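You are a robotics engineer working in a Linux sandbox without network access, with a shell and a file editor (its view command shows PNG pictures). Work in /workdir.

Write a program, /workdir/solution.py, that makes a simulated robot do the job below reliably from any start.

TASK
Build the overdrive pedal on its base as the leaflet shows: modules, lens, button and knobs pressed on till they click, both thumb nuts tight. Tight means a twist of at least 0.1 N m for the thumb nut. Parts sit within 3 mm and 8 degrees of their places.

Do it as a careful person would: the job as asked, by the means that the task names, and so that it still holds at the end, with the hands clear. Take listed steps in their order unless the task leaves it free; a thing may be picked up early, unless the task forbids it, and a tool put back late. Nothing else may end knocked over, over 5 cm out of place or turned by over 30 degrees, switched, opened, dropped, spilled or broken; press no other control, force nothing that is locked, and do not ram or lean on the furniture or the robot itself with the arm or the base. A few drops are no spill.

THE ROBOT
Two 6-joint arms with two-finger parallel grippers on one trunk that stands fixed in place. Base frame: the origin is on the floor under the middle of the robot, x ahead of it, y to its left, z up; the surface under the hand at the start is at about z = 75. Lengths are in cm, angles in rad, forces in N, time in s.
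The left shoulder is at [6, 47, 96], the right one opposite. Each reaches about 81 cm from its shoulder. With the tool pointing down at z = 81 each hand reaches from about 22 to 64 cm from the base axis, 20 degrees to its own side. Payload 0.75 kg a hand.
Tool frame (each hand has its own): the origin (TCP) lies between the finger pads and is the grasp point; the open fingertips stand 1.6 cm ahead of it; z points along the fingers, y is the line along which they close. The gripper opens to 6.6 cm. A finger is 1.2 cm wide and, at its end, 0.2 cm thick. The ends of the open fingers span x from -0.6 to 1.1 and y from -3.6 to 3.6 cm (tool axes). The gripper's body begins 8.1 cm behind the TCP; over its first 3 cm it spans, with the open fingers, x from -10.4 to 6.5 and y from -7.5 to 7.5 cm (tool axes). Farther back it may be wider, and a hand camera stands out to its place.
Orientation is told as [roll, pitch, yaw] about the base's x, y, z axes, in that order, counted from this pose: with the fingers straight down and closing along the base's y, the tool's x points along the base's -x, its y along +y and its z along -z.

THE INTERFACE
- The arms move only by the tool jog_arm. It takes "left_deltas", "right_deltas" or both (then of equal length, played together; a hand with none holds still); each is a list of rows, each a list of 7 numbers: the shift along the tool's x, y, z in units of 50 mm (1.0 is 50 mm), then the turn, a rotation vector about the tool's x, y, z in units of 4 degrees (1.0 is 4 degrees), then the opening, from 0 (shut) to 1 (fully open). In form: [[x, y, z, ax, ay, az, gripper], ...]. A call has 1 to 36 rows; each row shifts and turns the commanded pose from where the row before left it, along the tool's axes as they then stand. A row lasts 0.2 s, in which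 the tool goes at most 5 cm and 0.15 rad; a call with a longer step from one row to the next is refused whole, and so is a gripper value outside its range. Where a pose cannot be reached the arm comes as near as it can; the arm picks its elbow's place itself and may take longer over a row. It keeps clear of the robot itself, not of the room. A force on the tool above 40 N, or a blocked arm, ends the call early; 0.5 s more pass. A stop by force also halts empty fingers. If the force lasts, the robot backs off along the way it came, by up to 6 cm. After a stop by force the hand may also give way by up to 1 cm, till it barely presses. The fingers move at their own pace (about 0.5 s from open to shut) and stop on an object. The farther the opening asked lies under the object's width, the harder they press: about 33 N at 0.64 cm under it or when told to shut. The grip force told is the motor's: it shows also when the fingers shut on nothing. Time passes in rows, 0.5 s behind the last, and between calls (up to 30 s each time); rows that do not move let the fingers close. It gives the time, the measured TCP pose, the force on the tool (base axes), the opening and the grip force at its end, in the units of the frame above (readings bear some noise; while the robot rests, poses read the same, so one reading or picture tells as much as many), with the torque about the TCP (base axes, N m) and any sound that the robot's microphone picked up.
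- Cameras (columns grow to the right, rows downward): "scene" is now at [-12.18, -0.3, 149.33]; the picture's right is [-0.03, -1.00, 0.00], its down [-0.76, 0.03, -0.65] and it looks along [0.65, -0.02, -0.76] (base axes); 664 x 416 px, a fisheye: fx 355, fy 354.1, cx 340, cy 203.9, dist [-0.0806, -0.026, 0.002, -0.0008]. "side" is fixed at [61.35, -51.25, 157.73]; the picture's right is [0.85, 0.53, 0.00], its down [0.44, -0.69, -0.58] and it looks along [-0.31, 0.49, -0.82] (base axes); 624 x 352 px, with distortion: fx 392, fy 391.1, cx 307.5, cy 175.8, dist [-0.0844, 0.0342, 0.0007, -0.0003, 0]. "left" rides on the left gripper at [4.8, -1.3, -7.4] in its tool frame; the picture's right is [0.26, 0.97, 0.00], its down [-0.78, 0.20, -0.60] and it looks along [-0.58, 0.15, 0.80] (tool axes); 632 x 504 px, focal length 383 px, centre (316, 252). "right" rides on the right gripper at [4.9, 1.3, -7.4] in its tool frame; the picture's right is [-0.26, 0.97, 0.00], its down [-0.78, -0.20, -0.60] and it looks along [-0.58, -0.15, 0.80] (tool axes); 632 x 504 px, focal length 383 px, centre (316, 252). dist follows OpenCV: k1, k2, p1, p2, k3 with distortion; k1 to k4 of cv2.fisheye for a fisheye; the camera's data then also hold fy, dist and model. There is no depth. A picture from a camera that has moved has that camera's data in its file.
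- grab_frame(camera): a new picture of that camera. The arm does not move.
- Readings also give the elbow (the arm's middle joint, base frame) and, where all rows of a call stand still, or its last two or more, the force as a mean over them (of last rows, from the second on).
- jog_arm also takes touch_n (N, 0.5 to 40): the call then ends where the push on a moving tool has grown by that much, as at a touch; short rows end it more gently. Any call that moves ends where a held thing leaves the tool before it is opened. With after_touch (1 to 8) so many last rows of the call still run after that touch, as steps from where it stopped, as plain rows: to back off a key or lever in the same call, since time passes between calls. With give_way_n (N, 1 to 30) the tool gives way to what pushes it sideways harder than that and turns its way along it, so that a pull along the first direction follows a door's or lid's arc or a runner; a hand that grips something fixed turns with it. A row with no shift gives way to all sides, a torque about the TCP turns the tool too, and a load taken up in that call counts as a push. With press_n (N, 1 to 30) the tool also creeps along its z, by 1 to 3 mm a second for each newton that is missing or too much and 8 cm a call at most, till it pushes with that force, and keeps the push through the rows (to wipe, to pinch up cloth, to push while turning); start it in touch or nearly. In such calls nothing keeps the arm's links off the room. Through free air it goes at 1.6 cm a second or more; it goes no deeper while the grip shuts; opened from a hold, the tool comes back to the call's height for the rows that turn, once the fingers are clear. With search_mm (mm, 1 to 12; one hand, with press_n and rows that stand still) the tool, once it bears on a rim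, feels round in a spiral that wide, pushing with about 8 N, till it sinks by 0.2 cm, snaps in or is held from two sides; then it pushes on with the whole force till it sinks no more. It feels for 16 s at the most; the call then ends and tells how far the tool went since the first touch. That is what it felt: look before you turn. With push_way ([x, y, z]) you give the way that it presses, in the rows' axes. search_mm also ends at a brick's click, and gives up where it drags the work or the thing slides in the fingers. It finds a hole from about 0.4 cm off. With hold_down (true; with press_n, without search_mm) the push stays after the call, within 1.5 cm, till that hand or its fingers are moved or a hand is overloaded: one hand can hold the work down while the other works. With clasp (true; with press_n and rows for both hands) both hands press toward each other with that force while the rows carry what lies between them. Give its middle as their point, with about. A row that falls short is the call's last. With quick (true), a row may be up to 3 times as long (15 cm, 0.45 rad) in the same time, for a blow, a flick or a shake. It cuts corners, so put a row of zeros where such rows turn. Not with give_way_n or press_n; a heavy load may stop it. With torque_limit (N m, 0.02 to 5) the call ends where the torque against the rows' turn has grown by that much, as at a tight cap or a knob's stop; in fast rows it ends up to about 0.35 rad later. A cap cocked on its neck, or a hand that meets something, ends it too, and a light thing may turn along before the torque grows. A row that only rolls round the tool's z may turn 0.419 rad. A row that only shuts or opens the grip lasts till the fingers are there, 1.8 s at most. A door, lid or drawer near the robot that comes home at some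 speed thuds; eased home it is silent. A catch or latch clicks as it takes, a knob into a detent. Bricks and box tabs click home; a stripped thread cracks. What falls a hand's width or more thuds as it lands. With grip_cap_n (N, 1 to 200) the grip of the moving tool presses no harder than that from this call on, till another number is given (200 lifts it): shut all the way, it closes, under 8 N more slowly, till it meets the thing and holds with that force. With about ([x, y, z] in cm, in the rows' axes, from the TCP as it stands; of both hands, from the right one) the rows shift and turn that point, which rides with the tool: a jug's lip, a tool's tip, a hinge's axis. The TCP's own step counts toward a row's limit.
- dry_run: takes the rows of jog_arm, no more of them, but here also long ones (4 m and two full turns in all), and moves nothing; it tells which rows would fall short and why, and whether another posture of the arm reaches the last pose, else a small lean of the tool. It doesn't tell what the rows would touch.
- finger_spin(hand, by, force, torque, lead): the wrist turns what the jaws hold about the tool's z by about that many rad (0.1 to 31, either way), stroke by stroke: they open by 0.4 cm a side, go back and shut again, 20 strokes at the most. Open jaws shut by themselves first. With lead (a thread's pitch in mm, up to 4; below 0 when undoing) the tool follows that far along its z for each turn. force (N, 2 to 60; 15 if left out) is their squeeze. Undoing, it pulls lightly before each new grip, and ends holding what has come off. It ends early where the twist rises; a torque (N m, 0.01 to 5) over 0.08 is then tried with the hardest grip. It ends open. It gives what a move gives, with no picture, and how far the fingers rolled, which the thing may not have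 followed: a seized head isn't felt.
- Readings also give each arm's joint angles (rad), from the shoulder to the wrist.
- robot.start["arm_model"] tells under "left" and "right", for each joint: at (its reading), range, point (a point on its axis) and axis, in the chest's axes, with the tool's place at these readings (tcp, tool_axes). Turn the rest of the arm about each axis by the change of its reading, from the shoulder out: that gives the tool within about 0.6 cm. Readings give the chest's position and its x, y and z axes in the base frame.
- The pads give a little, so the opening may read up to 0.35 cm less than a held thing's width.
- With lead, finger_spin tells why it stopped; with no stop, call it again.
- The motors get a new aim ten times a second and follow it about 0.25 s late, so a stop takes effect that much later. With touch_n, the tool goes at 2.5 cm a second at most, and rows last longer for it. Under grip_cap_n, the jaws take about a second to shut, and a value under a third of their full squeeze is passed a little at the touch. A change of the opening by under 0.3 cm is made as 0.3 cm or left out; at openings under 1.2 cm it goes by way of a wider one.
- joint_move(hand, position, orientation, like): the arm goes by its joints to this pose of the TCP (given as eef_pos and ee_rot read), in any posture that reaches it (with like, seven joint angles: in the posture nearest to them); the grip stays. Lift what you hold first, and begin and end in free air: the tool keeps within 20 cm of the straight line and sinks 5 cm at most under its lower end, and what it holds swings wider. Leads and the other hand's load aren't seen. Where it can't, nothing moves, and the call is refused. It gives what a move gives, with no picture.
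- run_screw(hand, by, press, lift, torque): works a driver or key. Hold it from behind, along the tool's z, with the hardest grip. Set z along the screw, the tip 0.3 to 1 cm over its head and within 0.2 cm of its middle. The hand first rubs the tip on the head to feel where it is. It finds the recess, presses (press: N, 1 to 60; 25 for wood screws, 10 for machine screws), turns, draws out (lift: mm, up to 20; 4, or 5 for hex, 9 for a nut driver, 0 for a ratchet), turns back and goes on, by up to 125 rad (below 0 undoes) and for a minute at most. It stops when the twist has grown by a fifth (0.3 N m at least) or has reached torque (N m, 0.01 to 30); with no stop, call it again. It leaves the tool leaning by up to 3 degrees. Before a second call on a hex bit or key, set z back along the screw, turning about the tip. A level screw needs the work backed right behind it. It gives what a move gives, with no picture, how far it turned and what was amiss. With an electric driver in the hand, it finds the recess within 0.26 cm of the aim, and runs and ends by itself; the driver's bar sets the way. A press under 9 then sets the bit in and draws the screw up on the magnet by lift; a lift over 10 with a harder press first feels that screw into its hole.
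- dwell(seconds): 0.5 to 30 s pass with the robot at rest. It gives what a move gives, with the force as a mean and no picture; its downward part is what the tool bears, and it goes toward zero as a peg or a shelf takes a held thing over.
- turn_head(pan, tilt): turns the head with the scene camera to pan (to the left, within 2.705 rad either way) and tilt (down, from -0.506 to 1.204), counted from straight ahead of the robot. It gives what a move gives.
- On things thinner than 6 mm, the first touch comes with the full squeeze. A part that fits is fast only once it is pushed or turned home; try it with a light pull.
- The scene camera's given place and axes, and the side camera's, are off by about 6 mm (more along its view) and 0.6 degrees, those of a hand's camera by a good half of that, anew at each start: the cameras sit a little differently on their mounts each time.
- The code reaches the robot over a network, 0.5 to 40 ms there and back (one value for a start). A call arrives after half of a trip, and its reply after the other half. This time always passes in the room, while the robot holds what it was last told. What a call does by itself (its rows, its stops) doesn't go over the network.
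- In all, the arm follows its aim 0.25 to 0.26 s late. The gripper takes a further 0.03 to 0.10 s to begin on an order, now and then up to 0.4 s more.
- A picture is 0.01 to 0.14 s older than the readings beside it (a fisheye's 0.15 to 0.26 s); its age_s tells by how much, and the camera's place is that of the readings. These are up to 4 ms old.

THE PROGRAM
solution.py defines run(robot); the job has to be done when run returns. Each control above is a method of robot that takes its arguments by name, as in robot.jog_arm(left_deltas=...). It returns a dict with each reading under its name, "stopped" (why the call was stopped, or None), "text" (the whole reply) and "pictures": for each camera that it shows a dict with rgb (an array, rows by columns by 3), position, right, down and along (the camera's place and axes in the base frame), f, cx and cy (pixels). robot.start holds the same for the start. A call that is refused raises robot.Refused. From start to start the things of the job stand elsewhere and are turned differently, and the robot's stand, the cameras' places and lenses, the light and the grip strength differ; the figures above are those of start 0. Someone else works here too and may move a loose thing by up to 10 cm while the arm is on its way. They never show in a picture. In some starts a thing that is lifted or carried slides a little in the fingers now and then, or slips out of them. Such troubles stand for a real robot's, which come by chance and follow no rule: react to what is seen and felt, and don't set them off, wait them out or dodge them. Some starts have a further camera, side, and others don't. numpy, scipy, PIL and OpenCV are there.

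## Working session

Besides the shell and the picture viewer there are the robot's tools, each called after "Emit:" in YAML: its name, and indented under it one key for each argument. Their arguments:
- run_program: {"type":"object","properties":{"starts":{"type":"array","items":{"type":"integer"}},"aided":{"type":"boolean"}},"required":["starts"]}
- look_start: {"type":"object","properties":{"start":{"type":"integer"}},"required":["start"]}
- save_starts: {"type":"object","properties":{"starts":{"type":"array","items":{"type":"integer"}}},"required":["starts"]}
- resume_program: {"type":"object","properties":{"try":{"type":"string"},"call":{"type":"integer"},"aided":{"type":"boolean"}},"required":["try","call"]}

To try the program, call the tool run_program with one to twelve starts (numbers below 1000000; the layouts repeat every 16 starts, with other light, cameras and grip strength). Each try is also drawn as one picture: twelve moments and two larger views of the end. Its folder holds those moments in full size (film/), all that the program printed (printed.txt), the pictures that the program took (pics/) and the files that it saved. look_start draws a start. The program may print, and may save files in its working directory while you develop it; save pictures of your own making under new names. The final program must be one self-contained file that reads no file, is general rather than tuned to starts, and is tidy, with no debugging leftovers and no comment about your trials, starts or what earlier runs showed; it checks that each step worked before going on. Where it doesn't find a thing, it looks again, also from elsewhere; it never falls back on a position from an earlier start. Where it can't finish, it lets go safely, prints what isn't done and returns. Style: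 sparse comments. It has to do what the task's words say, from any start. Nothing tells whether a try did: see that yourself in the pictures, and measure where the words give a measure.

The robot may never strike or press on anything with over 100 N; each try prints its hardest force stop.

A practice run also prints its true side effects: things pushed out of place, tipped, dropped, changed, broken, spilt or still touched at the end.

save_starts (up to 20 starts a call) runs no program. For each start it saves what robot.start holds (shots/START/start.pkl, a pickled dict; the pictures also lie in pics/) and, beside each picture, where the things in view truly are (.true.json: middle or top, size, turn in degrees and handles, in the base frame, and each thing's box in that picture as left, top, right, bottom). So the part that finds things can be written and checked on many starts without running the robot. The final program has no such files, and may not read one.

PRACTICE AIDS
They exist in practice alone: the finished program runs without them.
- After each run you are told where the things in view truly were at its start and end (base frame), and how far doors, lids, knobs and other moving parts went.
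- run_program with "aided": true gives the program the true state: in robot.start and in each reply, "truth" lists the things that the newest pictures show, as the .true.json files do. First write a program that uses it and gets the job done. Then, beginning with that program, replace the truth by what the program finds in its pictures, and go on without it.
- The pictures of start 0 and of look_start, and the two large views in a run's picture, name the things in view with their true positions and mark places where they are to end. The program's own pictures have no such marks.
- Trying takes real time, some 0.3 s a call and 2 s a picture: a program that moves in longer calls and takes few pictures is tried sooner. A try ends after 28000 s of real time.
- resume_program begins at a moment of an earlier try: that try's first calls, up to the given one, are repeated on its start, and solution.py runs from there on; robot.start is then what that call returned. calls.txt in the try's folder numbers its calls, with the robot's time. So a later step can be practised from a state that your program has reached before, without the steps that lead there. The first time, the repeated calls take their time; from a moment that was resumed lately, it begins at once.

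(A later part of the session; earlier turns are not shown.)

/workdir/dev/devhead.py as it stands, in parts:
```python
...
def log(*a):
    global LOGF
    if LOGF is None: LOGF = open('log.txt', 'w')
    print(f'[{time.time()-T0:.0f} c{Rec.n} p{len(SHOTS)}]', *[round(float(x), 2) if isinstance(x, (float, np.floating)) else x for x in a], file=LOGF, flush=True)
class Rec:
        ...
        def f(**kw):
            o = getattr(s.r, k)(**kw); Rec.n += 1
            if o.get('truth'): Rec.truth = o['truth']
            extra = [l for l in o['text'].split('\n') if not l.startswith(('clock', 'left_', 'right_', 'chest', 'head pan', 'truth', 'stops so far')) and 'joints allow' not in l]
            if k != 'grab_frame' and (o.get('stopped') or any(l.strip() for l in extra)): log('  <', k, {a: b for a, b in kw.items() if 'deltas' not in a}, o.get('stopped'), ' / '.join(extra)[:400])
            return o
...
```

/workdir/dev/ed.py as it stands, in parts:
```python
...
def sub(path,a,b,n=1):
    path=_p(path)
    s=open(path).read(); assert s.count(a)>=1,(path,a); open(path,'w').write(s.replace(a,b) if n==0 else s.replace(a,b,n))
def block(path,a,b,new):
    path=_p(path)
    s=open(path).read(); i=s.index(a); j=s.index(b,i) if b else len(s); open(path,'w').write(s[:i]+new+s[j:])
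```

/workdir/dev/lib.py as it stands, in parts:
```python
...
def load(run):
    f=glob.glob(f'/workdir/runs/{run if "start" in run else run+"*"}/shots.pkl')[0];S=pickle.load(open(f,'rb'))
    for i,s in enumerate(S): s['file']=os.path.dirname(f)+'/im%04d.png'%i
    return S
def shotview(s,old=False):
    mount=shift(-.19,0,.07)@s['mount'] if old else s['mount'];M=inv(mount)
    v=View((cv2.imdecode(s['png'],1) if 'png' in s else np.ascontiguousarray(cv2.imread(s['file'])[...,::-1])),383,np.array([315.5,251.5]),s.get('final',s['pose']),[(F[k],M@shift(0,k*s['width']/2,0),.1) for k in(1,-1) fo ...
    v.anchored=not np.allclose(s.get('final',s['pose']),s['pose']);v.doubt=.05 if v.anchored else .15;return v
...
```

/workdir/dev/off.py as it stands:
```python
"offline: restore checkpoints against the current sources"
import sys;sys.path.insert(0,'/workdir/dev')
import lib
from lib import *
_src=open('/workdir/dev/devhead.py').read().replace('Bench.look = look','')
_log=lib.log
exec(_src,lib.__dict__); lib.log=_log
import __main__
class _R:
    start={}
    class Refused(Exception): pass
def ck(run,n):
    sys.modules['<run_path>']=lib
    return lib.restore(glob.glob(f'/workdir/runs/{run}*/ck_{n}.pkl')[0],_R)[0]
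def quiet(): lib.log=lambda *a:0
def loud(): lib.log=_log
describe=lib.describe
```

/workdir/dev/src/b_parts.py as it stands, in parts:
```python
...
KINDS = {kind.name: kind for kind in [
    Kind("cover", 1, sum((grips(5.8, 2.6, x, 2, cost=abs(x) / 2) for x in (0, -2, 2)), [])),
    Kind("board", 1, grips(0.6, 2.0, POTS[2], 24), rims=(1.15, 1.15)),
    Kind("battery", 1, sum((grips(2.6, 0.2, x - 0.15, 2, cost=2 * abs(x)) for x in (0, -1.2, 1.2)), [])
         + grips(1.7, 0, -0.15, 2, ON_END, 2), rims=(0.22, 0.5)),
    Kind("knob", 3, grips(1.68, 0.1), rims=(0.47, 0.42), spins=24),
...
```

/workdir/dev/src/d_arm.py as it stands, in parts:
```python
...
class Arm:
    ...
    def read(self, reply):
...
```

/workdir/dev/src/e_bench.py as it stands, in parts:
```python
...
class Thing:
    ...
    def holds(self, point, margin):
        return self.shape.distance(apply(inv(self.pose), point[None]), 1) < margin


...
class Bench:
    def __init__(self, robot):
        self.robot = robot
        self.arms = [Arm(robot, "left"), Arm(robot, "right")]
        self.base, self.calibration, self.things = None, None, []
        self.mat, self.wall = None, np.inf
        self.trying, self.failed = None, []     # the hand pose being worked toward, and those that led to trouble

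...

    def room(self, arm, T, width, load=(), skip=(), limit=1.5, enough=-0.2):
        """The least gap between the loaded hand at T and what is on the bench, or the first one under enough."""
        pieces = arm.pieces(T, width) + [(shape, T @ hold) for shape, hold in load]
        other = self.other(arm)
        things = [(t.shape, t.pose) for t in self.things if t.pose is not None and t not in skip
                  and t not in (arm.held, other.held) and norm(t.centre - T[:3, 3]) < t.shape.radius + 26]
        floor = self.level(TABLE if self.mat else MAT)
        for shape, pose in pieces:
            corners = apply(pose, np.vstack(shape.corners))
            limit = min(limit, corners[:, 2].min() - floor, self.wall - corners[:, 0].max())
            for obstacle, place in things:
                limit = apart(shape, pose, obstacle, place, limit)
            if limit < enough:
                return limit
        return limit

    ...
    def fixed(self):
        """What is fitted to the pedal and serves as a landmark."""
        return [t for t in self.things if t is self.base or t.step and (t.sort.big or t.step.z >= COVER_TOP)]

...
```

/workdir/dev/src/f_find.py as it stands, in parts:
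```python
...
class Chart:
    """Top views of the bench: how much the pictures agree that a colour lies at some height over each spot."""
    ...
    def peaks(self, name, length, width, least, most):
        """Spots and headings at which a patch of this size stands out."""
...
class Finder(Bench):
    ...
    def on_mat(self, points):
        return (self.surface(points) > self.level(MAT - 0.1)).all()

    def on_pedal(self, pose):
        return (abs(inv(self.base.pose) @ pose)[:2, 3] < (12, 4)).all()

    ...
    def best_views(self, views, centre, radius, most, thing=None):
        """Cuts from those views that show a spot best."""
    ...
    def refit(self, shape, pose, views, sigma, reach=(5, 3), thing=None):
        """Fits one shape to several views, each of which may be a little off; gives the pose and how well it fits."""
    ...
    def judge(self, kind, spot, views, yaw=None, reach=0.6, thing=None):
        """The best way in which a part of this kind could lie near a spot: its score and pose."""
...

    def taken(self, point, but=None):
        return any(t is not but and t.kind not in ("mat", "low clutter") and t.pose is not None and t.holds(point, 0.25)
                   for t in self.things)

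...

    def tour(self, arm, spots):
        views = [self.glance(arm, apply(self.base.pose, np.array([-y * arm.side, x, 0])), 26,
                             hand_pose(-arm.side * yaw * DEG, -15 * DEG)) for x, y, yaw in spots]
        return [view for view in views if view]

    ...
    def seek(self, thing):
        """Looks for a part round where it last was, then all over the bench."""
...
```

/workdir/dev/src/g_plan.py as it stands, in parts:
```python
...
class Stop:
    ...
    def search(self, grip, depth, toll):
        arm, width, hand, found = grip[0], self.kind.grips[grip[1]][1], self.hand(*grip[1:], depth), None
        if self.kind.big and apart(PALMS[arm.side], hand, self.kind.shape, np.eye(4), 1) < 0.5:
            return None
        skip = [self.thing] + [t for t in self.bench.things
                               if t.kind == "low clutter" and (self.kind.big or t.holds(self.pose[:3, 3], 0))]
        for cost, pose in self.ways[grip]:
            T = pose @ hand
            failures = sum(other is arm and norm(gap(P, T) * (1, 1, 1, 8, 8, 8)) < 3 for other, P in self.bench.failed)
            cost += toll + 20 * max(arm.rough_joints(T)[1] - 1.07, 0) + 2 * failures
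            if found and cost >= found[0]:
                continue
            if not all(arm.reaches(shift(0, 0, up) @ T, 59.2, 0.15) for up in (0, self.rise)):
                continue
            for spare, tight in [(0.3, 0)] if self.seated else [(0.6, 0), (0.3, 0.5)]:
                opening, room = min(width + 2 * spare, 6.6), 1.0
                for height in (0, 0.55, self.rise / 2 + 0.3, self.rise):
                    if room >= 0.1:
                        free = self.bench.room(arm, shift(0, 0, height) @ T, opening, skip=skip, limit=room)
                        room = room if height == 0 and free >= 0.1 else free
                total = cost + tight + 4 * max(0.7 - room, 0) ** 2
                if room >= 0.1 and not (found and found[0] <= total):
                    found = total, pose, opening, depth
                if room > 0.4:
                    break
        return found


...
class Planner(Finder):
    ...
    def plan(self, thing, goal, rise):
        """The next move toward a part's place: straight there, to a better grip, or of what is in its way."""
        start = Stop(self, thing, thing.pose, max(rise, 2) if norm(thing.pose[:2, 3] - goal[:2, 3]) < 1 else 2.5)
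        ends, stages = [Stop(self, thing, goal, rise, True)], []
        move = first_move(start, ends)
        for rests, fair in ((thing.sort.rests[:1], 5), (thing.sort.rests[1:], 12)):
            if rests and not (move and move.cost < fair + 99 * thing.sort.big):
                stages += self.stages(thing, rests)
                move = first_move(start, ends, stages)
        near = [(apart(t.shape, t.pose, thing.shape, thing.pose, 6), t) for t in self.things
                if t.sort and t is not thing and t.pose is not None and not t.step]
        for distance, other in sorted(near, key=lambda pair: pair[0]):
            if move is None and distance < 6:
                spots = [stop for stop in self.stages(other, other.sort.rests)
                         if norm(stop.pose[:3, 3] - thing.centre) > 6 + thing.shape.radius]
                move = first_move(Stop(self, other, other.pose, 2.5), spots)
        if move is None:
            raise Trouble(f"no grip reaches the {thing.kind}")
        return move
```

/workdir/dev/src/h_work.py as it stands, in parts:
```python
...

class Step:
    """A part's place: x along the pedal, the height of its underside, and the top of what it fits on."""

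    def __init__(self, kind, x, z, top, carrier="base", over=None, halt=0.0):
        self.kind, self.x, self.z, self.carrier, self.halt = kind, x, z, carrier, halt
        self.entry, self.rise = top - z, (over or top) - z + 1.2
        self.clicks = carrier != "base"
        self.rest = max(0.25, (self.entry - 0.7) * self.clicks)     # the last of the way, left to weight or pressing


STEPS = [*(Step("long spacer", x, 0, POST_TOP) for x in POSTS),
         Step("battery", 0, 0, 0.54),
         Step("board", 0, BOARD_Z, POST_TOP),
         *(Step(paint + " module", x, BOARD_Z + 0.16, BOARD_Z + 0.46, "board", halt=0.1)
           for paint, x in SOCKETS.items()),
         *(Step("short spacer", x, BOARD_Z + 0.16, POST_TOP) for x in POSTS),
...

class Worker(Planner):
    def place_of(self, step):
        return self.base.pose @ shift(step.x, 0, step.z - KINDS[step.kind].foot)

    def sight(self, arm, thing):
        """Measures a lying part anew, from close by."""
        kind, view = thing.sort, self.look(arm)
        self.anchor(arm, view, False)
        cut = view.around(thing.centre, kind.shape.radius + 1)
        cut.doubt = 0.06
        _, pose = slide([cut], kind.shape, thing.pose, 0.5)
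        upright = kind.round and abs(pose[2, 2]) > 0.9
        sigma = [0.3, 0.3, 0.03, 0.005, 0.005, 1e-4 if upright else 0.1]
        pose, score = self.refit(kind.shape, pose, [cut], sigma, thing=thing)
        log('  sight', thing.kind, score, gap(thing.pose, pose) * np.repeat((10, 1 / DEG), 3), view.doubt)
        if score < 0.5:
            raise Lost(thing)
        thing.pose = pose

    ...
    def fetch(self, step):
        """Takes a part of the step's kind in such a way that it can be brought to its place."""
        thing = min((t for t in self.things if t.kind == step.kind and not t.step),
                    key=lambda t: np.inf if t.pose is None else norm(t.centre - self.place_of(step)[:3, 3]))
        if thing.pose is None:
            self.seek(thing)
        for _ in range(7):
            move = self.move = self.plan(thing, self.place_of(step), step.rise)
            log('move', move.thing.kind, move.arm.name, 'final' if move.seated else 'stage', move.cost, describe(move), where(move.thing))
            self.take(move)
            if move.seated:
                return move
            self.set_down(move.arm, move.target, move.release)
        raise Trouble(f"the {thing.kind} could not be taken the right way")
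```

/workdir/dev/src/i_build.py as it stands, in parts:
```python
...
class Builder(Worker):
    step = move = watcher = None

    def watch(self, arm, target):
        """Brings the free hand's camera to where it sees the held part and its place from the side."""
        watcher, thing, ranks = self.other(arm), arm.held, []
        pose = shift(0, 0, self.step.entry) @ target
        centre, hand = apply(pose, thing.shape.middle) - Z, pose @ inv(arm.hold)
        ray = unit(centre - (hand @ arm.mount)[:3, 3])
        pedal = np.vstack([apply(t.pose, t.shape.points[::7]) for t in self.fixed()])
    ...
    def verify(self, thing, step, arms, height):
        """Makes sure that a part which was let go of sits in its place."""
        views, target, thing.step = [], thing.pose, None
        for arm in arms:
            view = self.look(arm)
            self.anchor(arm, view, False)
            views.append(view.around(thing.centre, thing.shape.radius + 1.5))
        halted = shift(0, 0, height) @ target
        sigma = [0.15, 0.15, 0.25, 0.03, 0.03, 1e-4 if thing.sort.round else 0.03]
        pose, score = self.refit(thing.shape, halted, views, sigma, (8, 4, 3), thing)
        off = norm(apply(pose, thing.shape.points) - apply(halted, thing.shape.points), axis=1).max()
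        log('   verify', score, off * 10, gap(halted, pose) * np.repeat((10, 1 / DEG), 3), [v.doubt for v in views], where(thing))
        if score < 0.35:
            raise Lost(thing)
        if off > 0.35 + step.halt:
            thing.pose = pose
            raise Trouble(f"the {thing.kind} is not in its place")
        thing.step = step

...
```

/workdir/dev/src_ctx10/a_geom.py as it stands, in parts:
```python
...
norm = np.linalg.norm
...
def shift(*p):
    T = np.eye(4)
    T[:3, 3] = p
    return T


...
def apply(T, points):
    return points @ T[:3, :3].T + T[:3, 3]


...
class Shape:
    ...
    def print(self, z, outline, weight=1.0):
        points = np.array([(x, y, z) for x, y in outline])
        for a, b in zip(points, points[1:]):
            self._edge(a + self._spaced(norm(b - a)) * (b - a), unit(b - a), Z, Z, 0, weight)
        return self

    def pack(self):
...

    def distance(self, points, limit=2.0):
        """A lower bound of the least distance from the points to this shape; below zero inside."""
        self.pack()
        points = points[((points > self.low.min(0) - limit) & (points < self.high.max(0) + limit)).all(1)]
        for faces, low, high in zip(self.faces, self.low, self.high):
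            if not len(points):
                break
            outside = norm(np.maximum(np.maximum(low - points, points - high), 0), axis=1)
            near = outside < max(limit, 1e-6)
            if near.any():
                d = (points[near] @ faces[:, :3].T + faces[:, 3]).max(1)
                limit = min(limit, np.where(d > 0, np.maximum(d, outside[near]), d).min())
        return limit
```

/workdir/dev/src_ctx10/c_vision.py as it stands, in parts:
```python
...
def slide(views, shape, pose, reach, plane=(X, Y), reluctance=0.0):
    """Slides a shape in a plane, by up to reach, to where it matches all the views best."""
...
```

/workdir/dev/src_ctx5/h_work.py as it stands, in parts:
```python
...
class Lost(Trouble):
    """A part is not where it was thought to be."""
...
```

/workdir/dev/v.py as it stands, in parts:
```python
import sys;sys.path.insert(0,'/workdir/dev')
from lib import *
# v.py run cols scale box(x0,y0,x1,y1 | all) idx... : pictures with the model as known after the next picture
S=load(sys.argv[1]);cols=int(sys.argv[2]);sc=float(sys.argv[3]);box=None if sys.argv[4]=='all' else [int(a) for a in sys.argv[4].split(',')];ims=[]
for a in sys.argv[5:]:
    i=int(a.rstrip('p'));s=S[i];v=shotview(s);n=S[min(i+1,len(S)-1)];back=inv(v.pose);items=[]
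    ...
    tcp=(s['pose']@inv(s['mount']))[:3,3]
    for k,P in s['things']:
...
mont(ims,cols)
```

View /tmp/a.png

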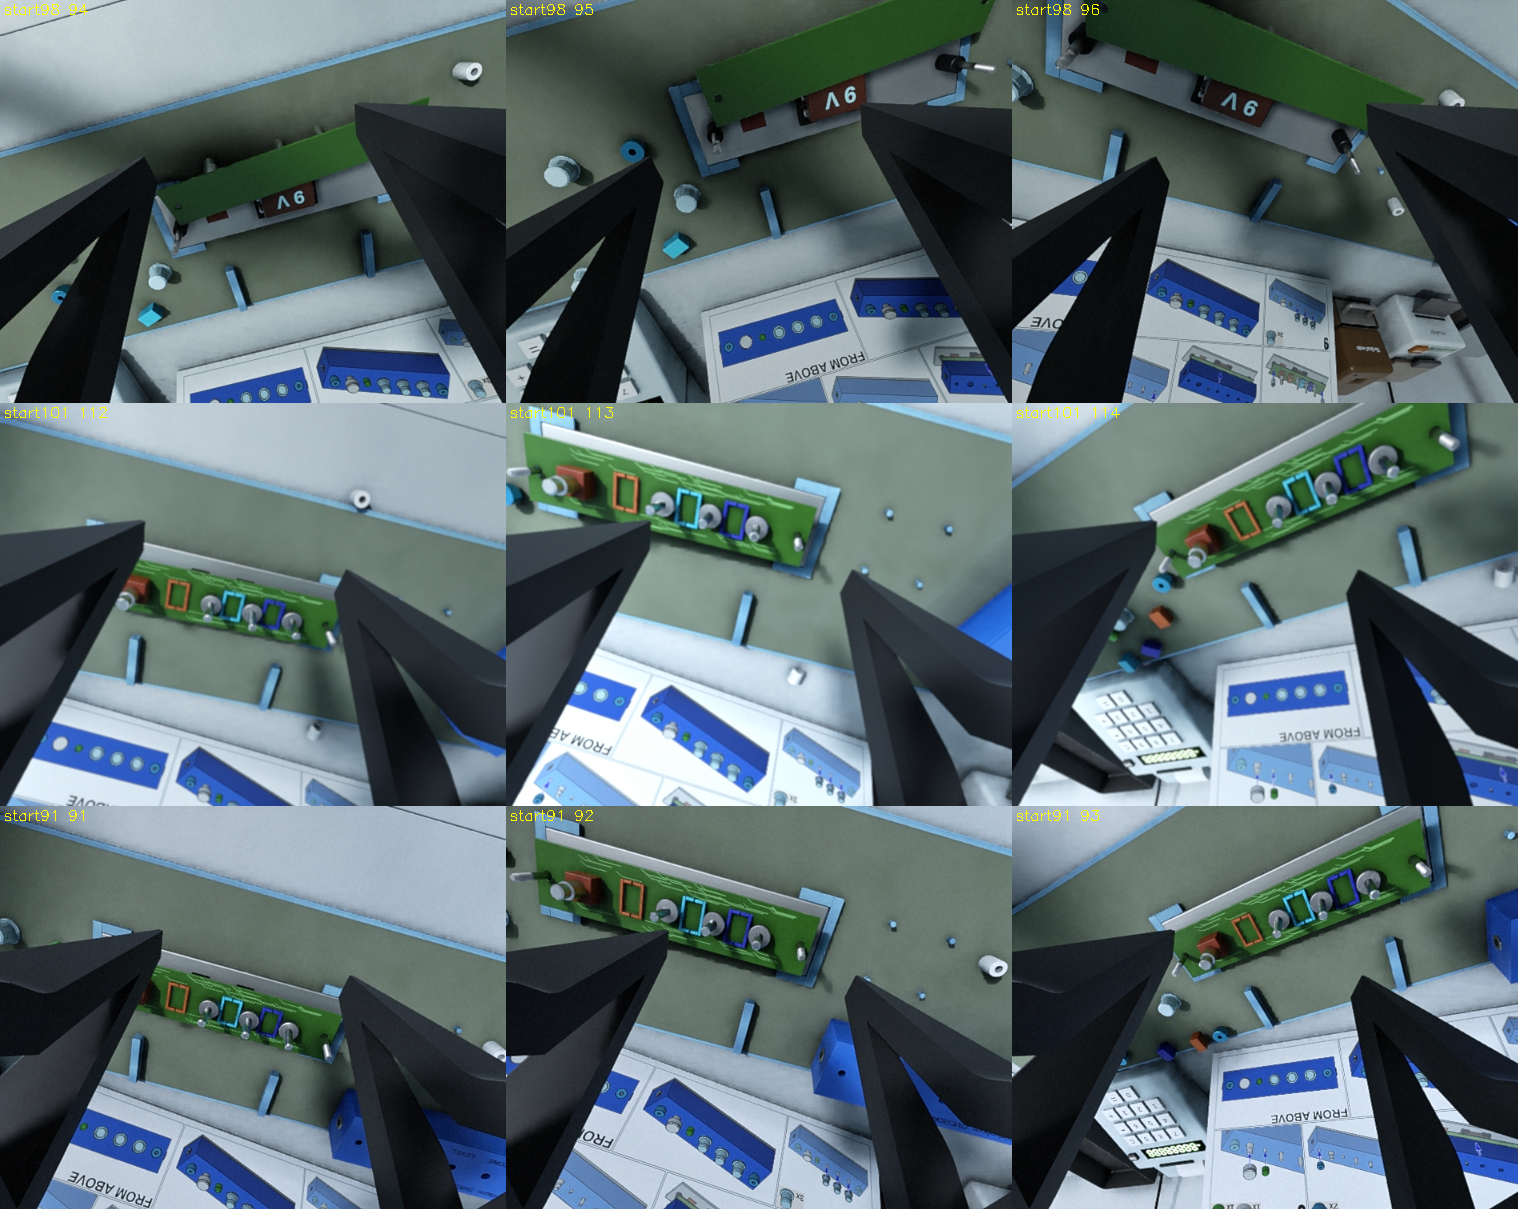

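```bash
cd /workdir; grep -v "glance\| peg " runs/044_start96/log.txt | sed -n '/INJECT drop short/,$p' | cut -c1-200 | sed 's/  */ /g' | head -50; echo; grep -v "glance\| peg " runs/044_start95/log.txt | sed -n '/INJECT drop long/,$p' | cut -c1-200 | sed 's/  */ /g' | head -14
```

```text
[464 c109 p47] INJECT drop long spacer 7 12 [42.63 24.58 83.7 ]
[465 c111 p47] TROUBLE the long spacer went missing 
[483 c123 p52] rival long spacer 0.48 [41.8 13.18 76.97] [-1. -0. 0.]
[507 c141 p61] rival long spacer 0.47 [54.38 54.29 76.51] [-1. 0. 0.]
[507 c141 p61] rival long spacer 0.47 [41.8 12.92 76.94] [-1. 0. -0.]
[542 c163 p72] rival long spacer 0.51 [41.79 12.9 76.97] [-1. -0. -0.]
[542 c163 p72] rival long spacer 0.5 [54.29 46.72 75.61] [-1. 0. 0.]
[542 c163 p72] rival long spacer 0.42 [53.81 51.45 76.5 ] [-1. 0. 0.]
[542 c163 p72] rival long spacer 0.37 [58.37 -7.18 75.6 ] [-1. -0. -0.]
[542 c163 p72] rival long spacer 0.34 [44.5 13.29 76.96] [-1. 0. -0.]
[570 c181 p81] rival long spacer 0.46 [ 42.66 -18.77 76.51] [-1. -0. 0.]
[570 c181 p81] rival long spacer 0.43 [ 59.64 -31.39 75.62] [-1. 0. -0.]
[570 c181 p81] rival long spacer 0.37 [56.25 -8.61 75.63] [-1. 0. -0.]
[570 c181 p81] rival long spacer 0.34 [44.49 13.29 76.97] [-1. 0. -0.]
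```

```bash
cd /workdir; grep -v "glance\| peg \|rival" runs/044_start96/log.txt | grep -n "INJECT\|TROUBLE\|found\|CHECK\|move\|gripped" | tail -48 | cut -c1-220 | sed 's/  */ /g'
```

```text
350:[1819 c704 p235] locate [0.58 0.62] [37. 17.] 0.72 [282. 483.] moved [-0.31 -0.48 -0.11] hold [-0.02 -0. -0.04 -0. -0.03 -0.01]
353:[1838 c708 p237] locate [0.71 0.37] [38. 10.] 0.68 [291. 482.] moved [-0.44 0.71 -0.02] hold [ 0.17 -0.05 -0.23 0. -0.02 -0.01]
355:[1841 c710 p239] locate [0.72 0.43] [38. 13.] 0.69 [290. 485.] moved [-0.06 0.32 0.15] hold [ 0.02 -0.02 -0.04 0. -0.03 -0.02]
361:[1867 c717 p241] locate [0.71 0.4 ] [31. 9.] 0.7 [288. 483.] moved [-0.06 0.05 -0.28] hold [-0.1 0.02 0.15 0.02 -0.29 -0.04]
367:[1893 c728 p241] CHECKPOINT 7 call 728
368:[1894 c728 p241] move short spacer left final 0.02 (36.8,15.3) yaw -29 pitch 0 st 44.1 -> (42.3,14.1) yaw -75 pitch 0 st 49.2 w 1.2 open 2.4 hold [0.36 0. 1.05] ('T', [37.0, 15.4, 76.7], -59.0, 0)
372:[1906 c737 p243] gripped 1.08 1.2 33.1 [ 0.54 0.09 0.1 0. -0.18 -0.35]
375:[1921 c743 p246] locate [0.69 0.54] [39. 5.] 0.73 [260. 503.] moved [ 0.78 -0.51 0.5 ] hold [ 0.02 0.1 -0.16 0.05 0.06 -0. ]
377:[1924 c746 p248] locate [0.7 0.6] [39. 5.] 0.74 [249. 505.] moved [-0.33 0.48 -0.16] hold [ 0. -0.02 -0.03 -0. 0.07 0. ]
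378:[1934 c749 p250] locate [0.75 0.61] [40. 6.] 0.73 [242. 473.] moved [-0.11 -0.01 0.15] hold [ 0.02 -0.04 -0.05 -0.01 0.09 0. ]
380:[1945 c752 p252] locate [0.74 0.61] [40. 6.] 0.74 [251. 469.] moved [-0.31 -0.07 -0.05] hold [ 0.01 -0.03 -0.02 -0.01 0.12 0. ]
382:[1955 c755 p254] locate [0.77 0.46] [41. 3.] 0.74 [246. 465.] moved [ 0.23 -0.06 0.34] hold [ 0.06 -0.01 -0.04 0. 0.1 -0. ]
388:[1972 c761 p256] locate [0.72 0.57] [29. 4.] 0.74 [273. 424.] moved [-0.13 0.2 -0.27] hold [ 0.07 0.06 0.14 0.03 -0.11 -0. ]
392:[1977 c765 p258] CHECKPOINT 8 call 765
393:[1978 c765 p258] move short spacer left final 1.45 (45.8,34.2) yaw -17 pitch 15 st 36.7 -> (42.1,-4.6) yaw -60 pitch 15 st 57.9 w 1.2 open 2.4 hold [0.36 0. 1.16] ('T', [46.1, 34.3, 76.7], -54.0, 0)
397:[1995 c780 p260] gripped 1.08 1.2 33.5 [ 0.57 2.14 -0.15 0.97 -0.19 -0.67]
400:[2011 c786 p263] locate [0.76 0.6 ] [38. 18.] 0.74 [294. 423.] moved [ 1.03 -0.92 0.93] hold [-0.36 0.07 0.61 0.11 0.19 -0.03]
402:[2015 c789 p265] locate [0.8 0.62] [38. 18.] 0.75 [291. 410.] moved [0.01 0.4 0.19] hold [ 0.02 0. -0.05 0.01 0.04 -0. ]
403:[2023 c792 p267] locate [0.75 0.63] [38. 18.] 0.75 [285. 384.] moved [0.25 0.02 0.17] hold [-0.03 0.03 0.05 0.01 0.06 -0. ]
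405:[2034 c795 p269] locate [0.81 0.63] [38. 18.] 0.75 [294. 387.] moved [ 0.07 0.03 -0.42] hold [-0.06 -0. 0.09 0. 0.03 -0. ]
411:[2057 c801 p271] locate [0.79 0.57] [27. 11.] 0.74 [279. 347.] moved [0.05 0.09 0.13] hold [ 0.12 -0.03 -0.11 0. 0.1 -0. ]
414:[2072 c805 p273] TROUBLE the short spacer went missing 
415:[2157 c856 p298] found short spacer 0.74 [40.05 -5.49 76.97] [-1. 0. 0.]
416:[2177 c856 p298] move short spacer right stage 17.82 (40.0,-6.6) yaw 90 pitch 53 st 42.3 -> (34.8,0.1) yaw 60 pitch 8 st 52.7 w 1.58 open 2.8 hold [ 0.36 -0. 1.64] ('T', [42.7, -4.5, 80.9], -133.0, 0)
420:[2203 c868 p300] gripped 0.0 1.58 25.4 [-0.56 1.09 1.18 0.48 -0.18 0.26]
421:[2205 c870 p300] TROUBLE the short spacer was not caught 
422:[2215 c870 p300] move short spacer right stage 15.01 (39.9,-6.2) yaw 90 pitch 15 st 49.1 -> (34.9,0.3) yaw 60 pitch 0 st 55.5 w 1.58 open 2.8 hold [0.36 0. 1.57] ('T', [42.7, -4.5, 80.9], -133.0, 0)
426:[2239 c875 p302] gripped 2.7 1.58 0.1 [ -0.91 -1.04 -13.16 -0.32 -0.17 -0.11]
427:[2247 c877 p302] TROUBLE the short spacer was not caught 
428:[2265 c879 p302] move short spacer right stage 16.07 (39.9,-7.0) yaw -91 pitch -30 st 45.0 -> (34.9,0.3) yaw 60 pitch 0 st 55.5 w 1.58 open 2.8 hold [0.36 0. 1.56] ('T', [42.8, -4.4, 79.3], -137.0, 0)
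431:[2287 c883 p304] TROUBLE the short spacer went missing 
432:[2376 c935 p329] found short spacer 0.63 [ 45.63 -47.56 75.59] [-1. -0. 0.]
433:[2379 c935 p329] move short spacer right stage 10.66 (46.0,-47.6) yaw 1 pitch 0 st 40.0 -> (35.0,0.2) yaw 30 pitch 0 st 55.4 w 1.2 open 2.4 hold [0.36 0. 1.23] ('T', [42.8, -4.4, 79.3], -137.0, 0)
435:[2386 c937 p330] TROUBLE the short spacer went missing 
436:[2497 c1006 p364] found short spacer 0.62 [ 58.36 -27.95 75.56] [-1. -0. -0.]
437:[2500 c1006 p364] move short spacer right stage 14.33 (58.0,-28.0) yaw 1 pitch 30 st 46.1 -> (34.6,0.3) yaw 120 pitch 0 st 55.3 w 1.58 open 2.8 hold [0.36 0. 1.36] ('T', [42.8, -4.4, 79.3], -137.0, 0)
440:[2509 c1009 p365] TROUBLE the short spacer went missing 
441:[2524 c1021 p370] found short spacer 0.67 [ 46.49 -47.59 75.56] [-1. -0. -0.]
442:[2527 c1021 p370] move short spacer right stage 10.66 (46.9,-47.6) yaw 3 pitch -0 st 41.0 -> (35.1,0.2) yaw 30 pitch 0 st 55.5 w 1.2 open 2.4 hold [0.36 0. 1.23] ('T', [42.8, -4.4, 79.3], -137.0, 0)
444:[2531 c1023 p371] TROUBLE the short spacer went missing 
445:[2547 c1033 p376] found short spacer 0.64 [ 58.34 -22.63 75.56] [-1. 0. 0.]
446:[2550 c1033 p376] move short spacer right stage 12.12 (57.9,-22.7) yaw 9 pitch 30 st 47.8 -> (34.4,4.3) yaw 30 pitch 30 st 50.4 w 1.2 open 2.4 hold [0.36 0. 1.46] ('T', [42.8, -4.4, 79.3], -137.0, 0)
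448:[2556 c1035 p377] TROUBLE the short spacer went missing 
449:[2702 c1128 p422] TROUBLE a short spacer was not found 
450:[2730 c1146 p431] found short spacer 0.64 [57.97 25.75 75.54] [-1. -0. -0.]
451:[2735 c1146 p431] TROUBLE no grip reaches the short spacer 
452:[2740 c1146 p431] TROUBLE no grip reaches the short spacer 
453:[2745 c1146 p431] TROUBLE no grip reaches the short spacer 
```

```bash
cd /workdir; grep -v "glance\| peg \|rival" runs/044_start96/log.txt | sed -n '393,416p' | cut -c1-250 | sed 's/  */ /g'; python dev/v.py 044_start96 3 0.8 all 267 268 269 270 271p 272p
```

```text
[1978 c765 p258] move short spacer left final 1.45 (45.8,34.2) yaw -17 pitch 15 st 36.7 -> (42.1,-4.6) yaw -60 pitch 15 st 57.9 w 1.2 open 2.4 hold [0.36 0. 1.16] ('T', [46.1, 34.3, 76.7], -54.0, 0)
[1983 c768 p259] sight short spacer 1.12 [-0.59 -0.21 0.23 0. 0.04 -0. ] 0.15
[1985 c770 p260] sight short spacer 0.94 [ 0.33 -0.01 0.18 0. 0.03 -0. ] 0.15
[1994 c779 p260] at grip [ 0.5 0.7 -0.02 0.49 -0.19 -0.49] [-1.1 0.5 -1.1]
[1995 c780 p260] gripped 1.08 1.2 33.5 [ 0.57 2.14 -0.15 0.97 -0.19 -0.67]
[1997 c782 p261] gauge short spacer 0.83 38.95 [-0.93 0.11 -0.95 0.18 0.17 -0.05] width 1.08
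[2009 c784 p261] watcher at [ 50.52 -16.43 91.51] 125.0 35.0
[2011 c786 p263] locate [0.76 0.6 ] [38. 18.] 0.74 [294. 423.] moved [ 1.03 -0.92 0.93] hold [-0.36 0.07 0.61 0.11 0.19 -0.03]
[2011 c786 p263] near [ 2.22 1.54 44.69 0.78 -0.69 0.61] ('T', [42.9, -4.3, 83.7], -94.0, 1)
[2015 c789 p265] locate [0.8 0.62] [38. 18.] 0.75 [291. 410.] moved [0.01 0.4 0.19] hold [ 0.02 0. -0.05 0.01 0.04 -0. ]
[2023 c792 p267] locate [0.75 0.63] [38. 18.] 0.75 [285. 384.] moved [0.25 0.02 0.17] hold [-0.03 0.03 0.05 0.01 0.06 -0. ]
[2023 c792 p267] PECK [0. 0.] [0. 0. 0. 0.] [ 4.14 2.04 0.08 0.62 -1.06 0.87] ('T', [43.1, -4.3, 82.4], -94.0, 1) [0.5 1.5 5.2]
[2034 c795 p269] locate [0.81 0.63] [38. 18.] 0.75 [294. 387.] moved [ 0.07 0.03 -0.42] hold [-0.06 -0. 0.09 0. 0.03 -0. ]
[2034 c795 p269] PECK [0. 0.] [-3.6 -1.83 -0.53 0. ] [-0.38 0.69 -4.47 0.88 -0.67 0.71] ('T', [42.6, -4.4, 81.9], -94.0, 1) [ 0.5 -0.8 0.9]
[2039 c796 p269] lower 0.04 [ 0.36 1.01 16.72 0.53 -0.61 0.14] [ 0.7 -3.5 0.2]
[2045 c797 p269] lower 0.04 [-0.38 0.49 9.45 0.61 -0.58 0.02] [-1. 0.1 1.7]
[2051 c798 p269] lower 0.04 [ 0.97 0.27 4.15 0.31 -0.74 0.08] [-0.4 -0.8 0.6]
[2055 c799 p269] lower 0.04 [ 0.31 0.22 0.66 0.65 -0.63 -0.04] [-0.8 -2.5 0.7]
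[2057 c801 p271] locate [0.79 0.57] [27. 11.] 0.74 [279. 347.] moved [0.05 0.09 0.13] hold [ 0.12 -0.03 -0.11 0. 0.1 -0. ]
[2057 c801 p271] down [ 0.36 0.31 0.79 0.66 -0.57 0.01] ('T', [42.8, -4.4, 79.4], -95.0, 1) [-0.8 -2.5 0.7]
[2072 c805 p273] verify 0.27 1.15 [ 0.07 -1.07 0.09 0.46 -0.81 0. ] [0.05, 0.05] ('T', [42.7, -4.5, 80.9], -133.0, 0)
[2072 c805 p273] TROUBLE the short spacer went missing 
[2157 c856 p298] found short spacer 0.74 [40.05 -5.49 76.97] [-1. 0. 0.]
[2177 c856 p298] move short spacer right stage 17.82 (40.0,-6.6) yaw 90 pitch 53 st 42.3 -> (34.8,0.1) yaw 60 pitch 8 st 52.7 w 1.58 open 2.8 hold [ 0.36 -0. 1.64] ('T', [42.7, -4.5, 80.9], -133.0, 0)
```

View /tmp/a.png

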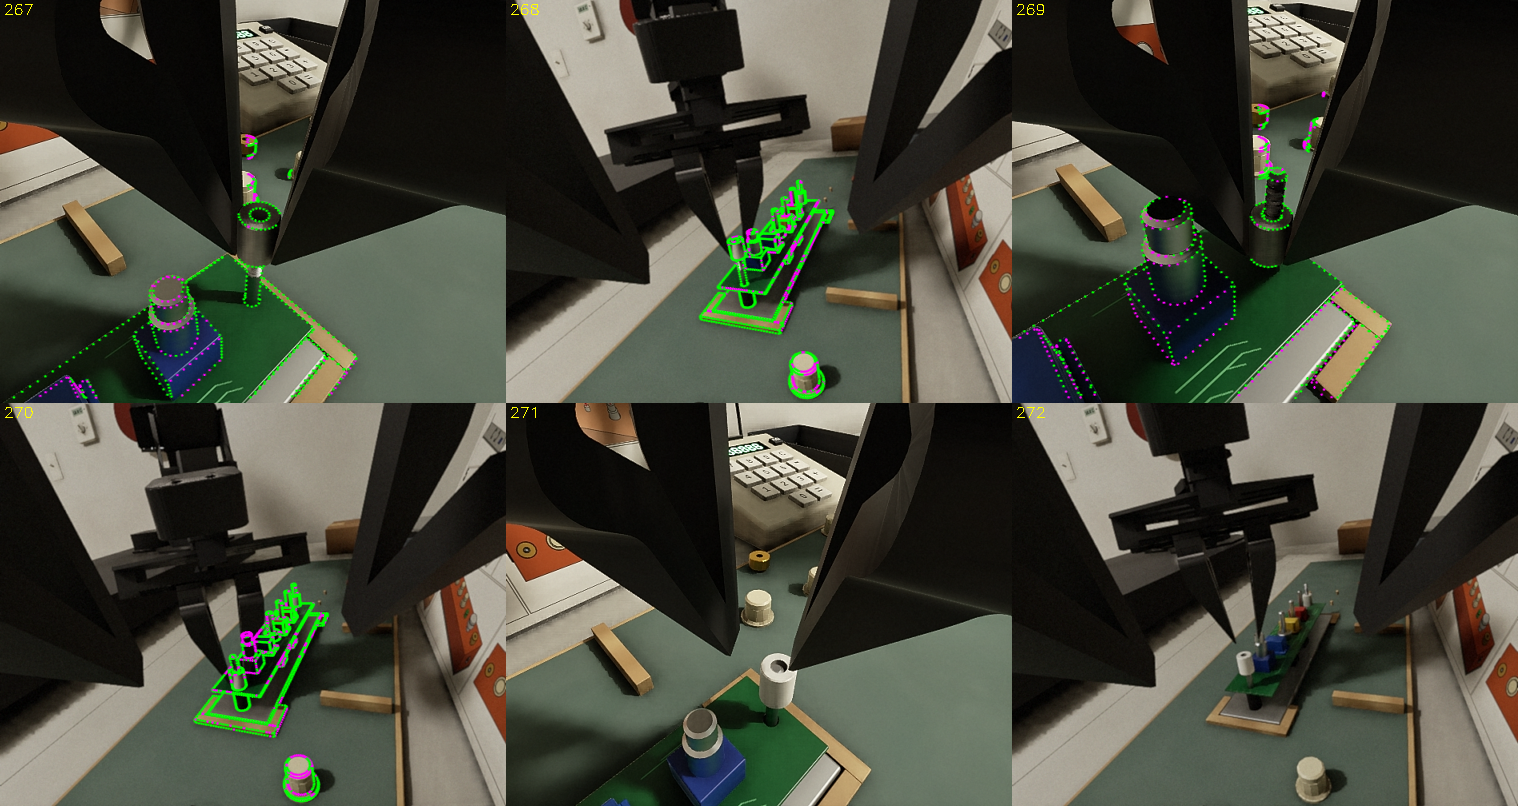

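```bash
cd /workdir; cp -r dev/src dev/src_ctx11
cat runs/04[0-4]*/log.txt | awk '/ verify /{print $5}' | sort -n | awk '{a[NR]=$1} END{print NR; for(i=1;i<=25;i++) printf "%s ", a[i]; print ""; print a[int(NR/2)]}'
cd dev; cat > /tmp/e.py <<'E'
from ed import *
s=open('src/h_work.py').read()
i=s.index('class Step:'); j=s.index('class Worker')
steps=s[i:j]
s=s[:i]+s[j:]
s=s.replace('''    def place_of(self, step):
        return self.base.pose @ shift(step.x, 0, step.z - KINDS[step.kind].foot)

''','')
open('src/h_work.py','w').write(s)
open('src/b_parts.py','a').write('\n\n'+steps.rstrip()+'\n')
sub('e_bench','''    def room(self, arm''','''    def place_of(self, step):
        return self.base.pose @ shift(step.x, 0, step.z - KINDS[step.kind].foot)

    def room(self, arm''')
sub('e_bench','''        self.mat, self.wall = None, np.inf
''','''        self.mat, self.wall, self.step = None, np.inf, None
''')
sub('i_build','    step = move = watcher = None','    move = watcher = None')
sub('g_plan','[(0.3, 0)] if self.seated else [(0.6, 0), (0.3, 0.5)]','(0.6, 0), (0.3, 0.1 if self.seated else 0.5)')
sub('g_plan','max(rise, 2) if norm(thing.pose[:2, 3] - goal[:2, 3]) < 1 else 2.5','max(rise, 2) if self.on_pedal(thing.pose) else 2.5')
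block('f_find','    def taken(','    def tour(','''    def on_pin(self, kind, step, views):
        """The best way in which a part could sit at a place, or on the way down to it: its score and pose."""
        place = self.place_of(step)
        cuts = self.best_views(views, apply(place, kind.shape.middle) + Z * step.way / 2, kind.shape.radius + step.way / 2, 5)
        if len(cuts) < 2:
            return -1, None
        guesses = [slide(cuts[:4], kind.shape, shift(0, 0, up) @ place, 0.2) for up in np.arange(0, step.way + 0.2, 0.2)]
        sigma = [0.1, 0.1, 0.2, 0.03, 0.03, 1e-4 if kind.round else 0.02]
        return self.refit(kind.shape, max(guesses, key=lambda guess: guess[0])[1], cuts, sigma)[::-1]

    def taken(self, point, but=()):
        return any(t not in but and t.kind not in ("mat", "low clutter") and t.pose is not None and t.holds(point, 0.25)
                   for t in self.things)

    def find(self, wanted, views):
        """Gives a pose to as many of these things as the views show."""
        vacant = [step for step in STEPS if self.step and all(t.step is not step for t in self.things)]
        for big in (True, False):
            kinds = [kind for kind in KINDS.values() if kind.big == big and any(t.kind == kind.name for t in wanted)]
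            if not kinds:
                continue
            hiding = [t for t in self.things if t.kind == "cover" and t.pose is not None]
            chart = Chart(self, views, 0.7 + big, {kind.paint for kind in kinds} | {"knots"}, hiding)
            found = []
            for kind in kinds:
                length, width = sorted(kind.size[:2], reverse=True)
                seeds = chart.peaks(kind.paint, length, width, 0.15, kind.count + 6 - 5 * big)
                if "spacer" in kind.name:
                    seeds += [(spot, yaw) for spot, yaw in chart.peaks("knots", 1.4, 1.4, 0.15, 60)
                              if not self.on_mat(spot) and all(norm(spot - p) > 0.5 for p, _ in seeds)]
                for spot, yaw in seeds:
                    cuts = [] if self.taken(spot) else self.best_views(views, spot, kind.shape.radius, 5)
                    if len(cuts) > 1:
                        found.append((*self.judge(kind, spot, cuts, yaw if length > 3 else None, 1.2), kind, None))
                found += [(*self.on_pin(kind, step, views), kind, step) for step in vacant if step.kind == kind.name]
            for score, pose, kind, step in sorted(found, key=lambda f: -f[0]):
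                thing = next((t for t in wanted if t.kind == kind.name and t.pose is None), None)
                free = pose is not None and not self.taken(apply(pose, kind.shape.middle), self.fixed() if step else ())
                if free and (score > 0.3 or step): log('found' if thing and score > 0.62 else '  rival', kind.name, score, pose[:3, 3], pose[2, :3].round(1), 'PIN' if step else '')  # dev
                if thing and score > 0.62 and free:
                    thing.pose = pose
                    if step and not step.clicks and step.miss(self.place_of(step), pose) < 0.2 + step.halt:
                        thing.pose, thing.step = self.place_of(step), step

''')
sub('f_find','step.miss(self.place_of(step), pose)','kind.shape.moved(self.place_of(step), pose)')
sub('a_geom','''    def distance(self, points''','''    def moved(self, A, B):
        """The farthest that any of its points lies apart in two poses."""
        return norm(apply(A, self.pack().points) - apply(B, self.points), axis=1).max()

    def distance(self, points''')
sub('i_build','norm(apply(pose, thing.shape.points) - apply(halted, thing.shape.points), axis=1).max()','thing.shape.moved(halted, pose)')
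sub('b_parts','''        self.entry, self.rise = top - z, (over or top) - z + 1.2
''','''        self.entry, self.way = top - z, (over or top) - z
        self.rise = self.way + 1.2
''')
sub('h_work','''            self.seek(thing)
''','''            raise Lost(thing)
''')
E
PYTHONPATH=. python /tmp/e.py; cd ..; tail -25 dev/src/b_parts.py; grep -n "step.rise\b" dev/src/*.py | head -3
```

```text
534
0.27 0.34 0.34 0.39 0.45 0.69 0.7 0.71 0.72 0.75 0.75 0.75 0.75 0.75 0.75 0.76 0.76 0.76 0.76 0.77 0.77 0.77 0.77 0.77 0.77 
0.88
    shape.pack()


class Step:
    """A part's place: x along the pedal, the height of its underside, and the top of what it fits on."""

    def __init__(self, kind, x, z, top, carrier="base", over=None, halt=0.0):
        self.kind, self.x, self.z, self.carrier, self.halt = kind, x, z, carrier, halt
        self.entry, self.way = top - z, (over or top) - z
        self.rise = self.way + 1.2
        self.clicks = carrier != "base"
        self.rest = max(0.25, (self.entry - 0.7) * self.clicks)     # the last of the way, left to weight or pressing


STEPS = [*(Step("long spacer", x, 0, POST_TOP) for x in POSTS),
         Step("battery", 0, 0, 0.54),
         Step("board", 0, BOARD_Z, POST_TOP),
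         *(Step(paint + " module", x, BOARD_Z + 0.16, BOARD_Z + 0.46, "board", halt=0.1)
           for paint, x in SOCKETS.items()),
         *(Step("short spacer", x, BOARD_Z + 0.16, POST_TOP) for x in POSTS),
         Step("cover", 0, 0, 1.6, over=BOARD_Z + 3.78),
         *(Step("nut", x, COVER_TOP, POST_TOP, halt=0.5) for x in POSTS),
         Step("button", SWITCH, BOARD_Z + 3.0, BOARD_Z + 3.78, "board", halt=0.1),
         Step("lens", LAMP, COVER_TOP, 4.57, "cover", halt=0.1),
         *(Step("knob", x, COVER_TOP + 0.14, BOARD_Z + 3.37, "board", halt=0.15) for x in POTS)]
dev/src/h_work.py:105:            move = self.move = self.plan(thing, self.place_of(step), step.rise)
dev/src/i_build.py:260:        for height in (step.rise - 0.7, step.entry + 1.0) if step.kind == "cover" else (step.entry + 0.5,):
dev/src/i_build.py:301:        self.travel(arm, shift(0, 0, step.rise) @ target @ inv(arm.hold))
```

```bash
cd /workdir; grep -H " verify 0.[0-6]" runs/04[0-4]*/log.txt | cut -c1-200 | sed 's/  */ /g'; sed -i 's/if score < 0.35:\n            raise Lost/X/' dev/src/i_build.py
cat > dev/t_pin.py <<'E'
from off import *
import time
def case(run,n,kind,first,count=5,stepi=None):
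    b=ck(run,n);S=load(run);b.step=STEPS[n if stepi is None else stepi]
    V=[shotview(s) for s in S[first:first+count]]
    last=S[first+count]['things']
    assert len(last)==len(b.things),(len(last),len(b.things))
    for t,(k,P) in zip(b.things,last): t.pose=P
    w=[t for t in b.things if t.kind==kind and t.pose is None][:1]
    print('==',run,kind,len(w));t0=time.time();b.find(w,V);print('   step',w[0].step and STEPS.index(w[0].step),round(time.time()-t0),'s')
    return b,V,w[0]
if __name__=='__main__':
    for r,p in ((91,91),(92,103),(94,98),(97,125),(98,94),(100,97),(101,112),(102,95)): case(f'044_start{r}',3,'board',p)
    case('044_start95',0,'long spacer',47);case('044_start96',8,'short spacer',273)
E
cd dev; python t_pin.py
```

```text
runs/043_start81/log.txt:[1629 c554 p193] verify 0.34 0.96 [ 0.61 0.36 0.41 0.28 0.61 -0.15] [0.15] ('T', [42.7, 4.7, 79.2], 90.0, 0)
runs/043_start82/log.txt:[1765 c592 p207] verify 0.45 0.85 [-0.15 -0.5 0.36 -0.88 -0.68 -0.12] [0.15] ('T', [47.6, 4.6, 79.2], 90.0, 0)
runs/043_start88/log.txt:[1645 c580 p208] verify 0.34 1.3 [ 0.36 0.6 0.9 -0.55 -0.44 0.26] [0.15] ('T', [42.7, 4.7, 79.2], -90.0, 0)
runs/043_start90/log.txt:[1731 c568 p205] verify 0.39 1.41 [ 0.44 -0.26 1.1 -0.28 -0.77 0.01] [0.15] ('T', [42.7, 4.7, 79.2], -89.0, 0)
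runs/044_start101/log.txt:[824 c262 p109] verify 0.69 1.93 [-1.01 0.62 0.59 1.28 -1.36 0.02] [0.05, 0.05] ('T', [42.5, -0.3, 77.8], -90.0, 0)
runs/044_start96/log.txt:[2072 c805 p273] verify 0.27 1.15 [ 0.07 -1.07 0.09 0.46 -0.81 0. ] [0.05, 0.05] ('T', [42.7, -4.5, 80.9], -133.0, 0)
== 044_start91 board 1
found board 0.92 [42.77 -0.   78.35] [ 0. -0.  1.] PIN
   step 3 4 s
== 044_start92 board 1
  rival board 0.19 [47.51 10.11 78.38] [ 0. -0.  1.] PIN
   step None 6 s
== 044_start94 board 1
found board 0.93 [42.94 -0.25 78.29] [ 0. -0.  1.] PIN
   step 3 4 s
== 044_start97 board 1
found board 0.91 [43.22 -0.18 78.22] [ 0. -0.  1.] PIN
   step 3 4 s
== 044_start98 board 1
  rival board 0.17 [47.21 -0.02 78.11] [ 0. -0.  1.] PIN
   step None 6 s
== 044_start100 board 1
found board 0.94 [47.68  4.59 78.3 ] [-0. -0.  1.] PIN
   step 3 4 s
== 044_start101 board 1
found board 0.88 [42.03  0.71 78.59] [ 0. -0.  1.] PIN
   step None 4 s
== 044_start102 board 1
found board 0.93 [47.46 10.17 78.27] [-0. -0.  1.] PIN
   step 3 4 s
== 044_start95 long spacer 1
found long spacer 0.84 [42.53 24.52 77.3 ] [0. 0. 1.] PIN
  rival long spacer 0.48 [41.8  13.18 76.97] [-1. -0.  0.] 
   step 0 1 s
== 044_start96 short spacer 1
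found short spacer 1.11 [42.   -4.65 81.16] [ 0. -0.  1.] PIN
  rival short spacer 0.55 [ 55.68 -19.54  75.62] [-1. -0. -0.] 
  rival short spacer 0.51 [56.04 20.12 75.62] [-1.  0.  0.] 
  rival short spacer 0.45 [ 58.66 -26.77  75.8 ] [0. 0. 1.] 
  rival short spacer 0.44 [55.9  14.52 75.61] [-1.  0.  0.] 
  rival short spacer 0.38 [57.16  2.96 75.62] [-1. -0.  0.] 
  rival short spacer 0.35 [57.75 -4.68 75.62] [-1. -0.  0.] 
   step None 2 s
```

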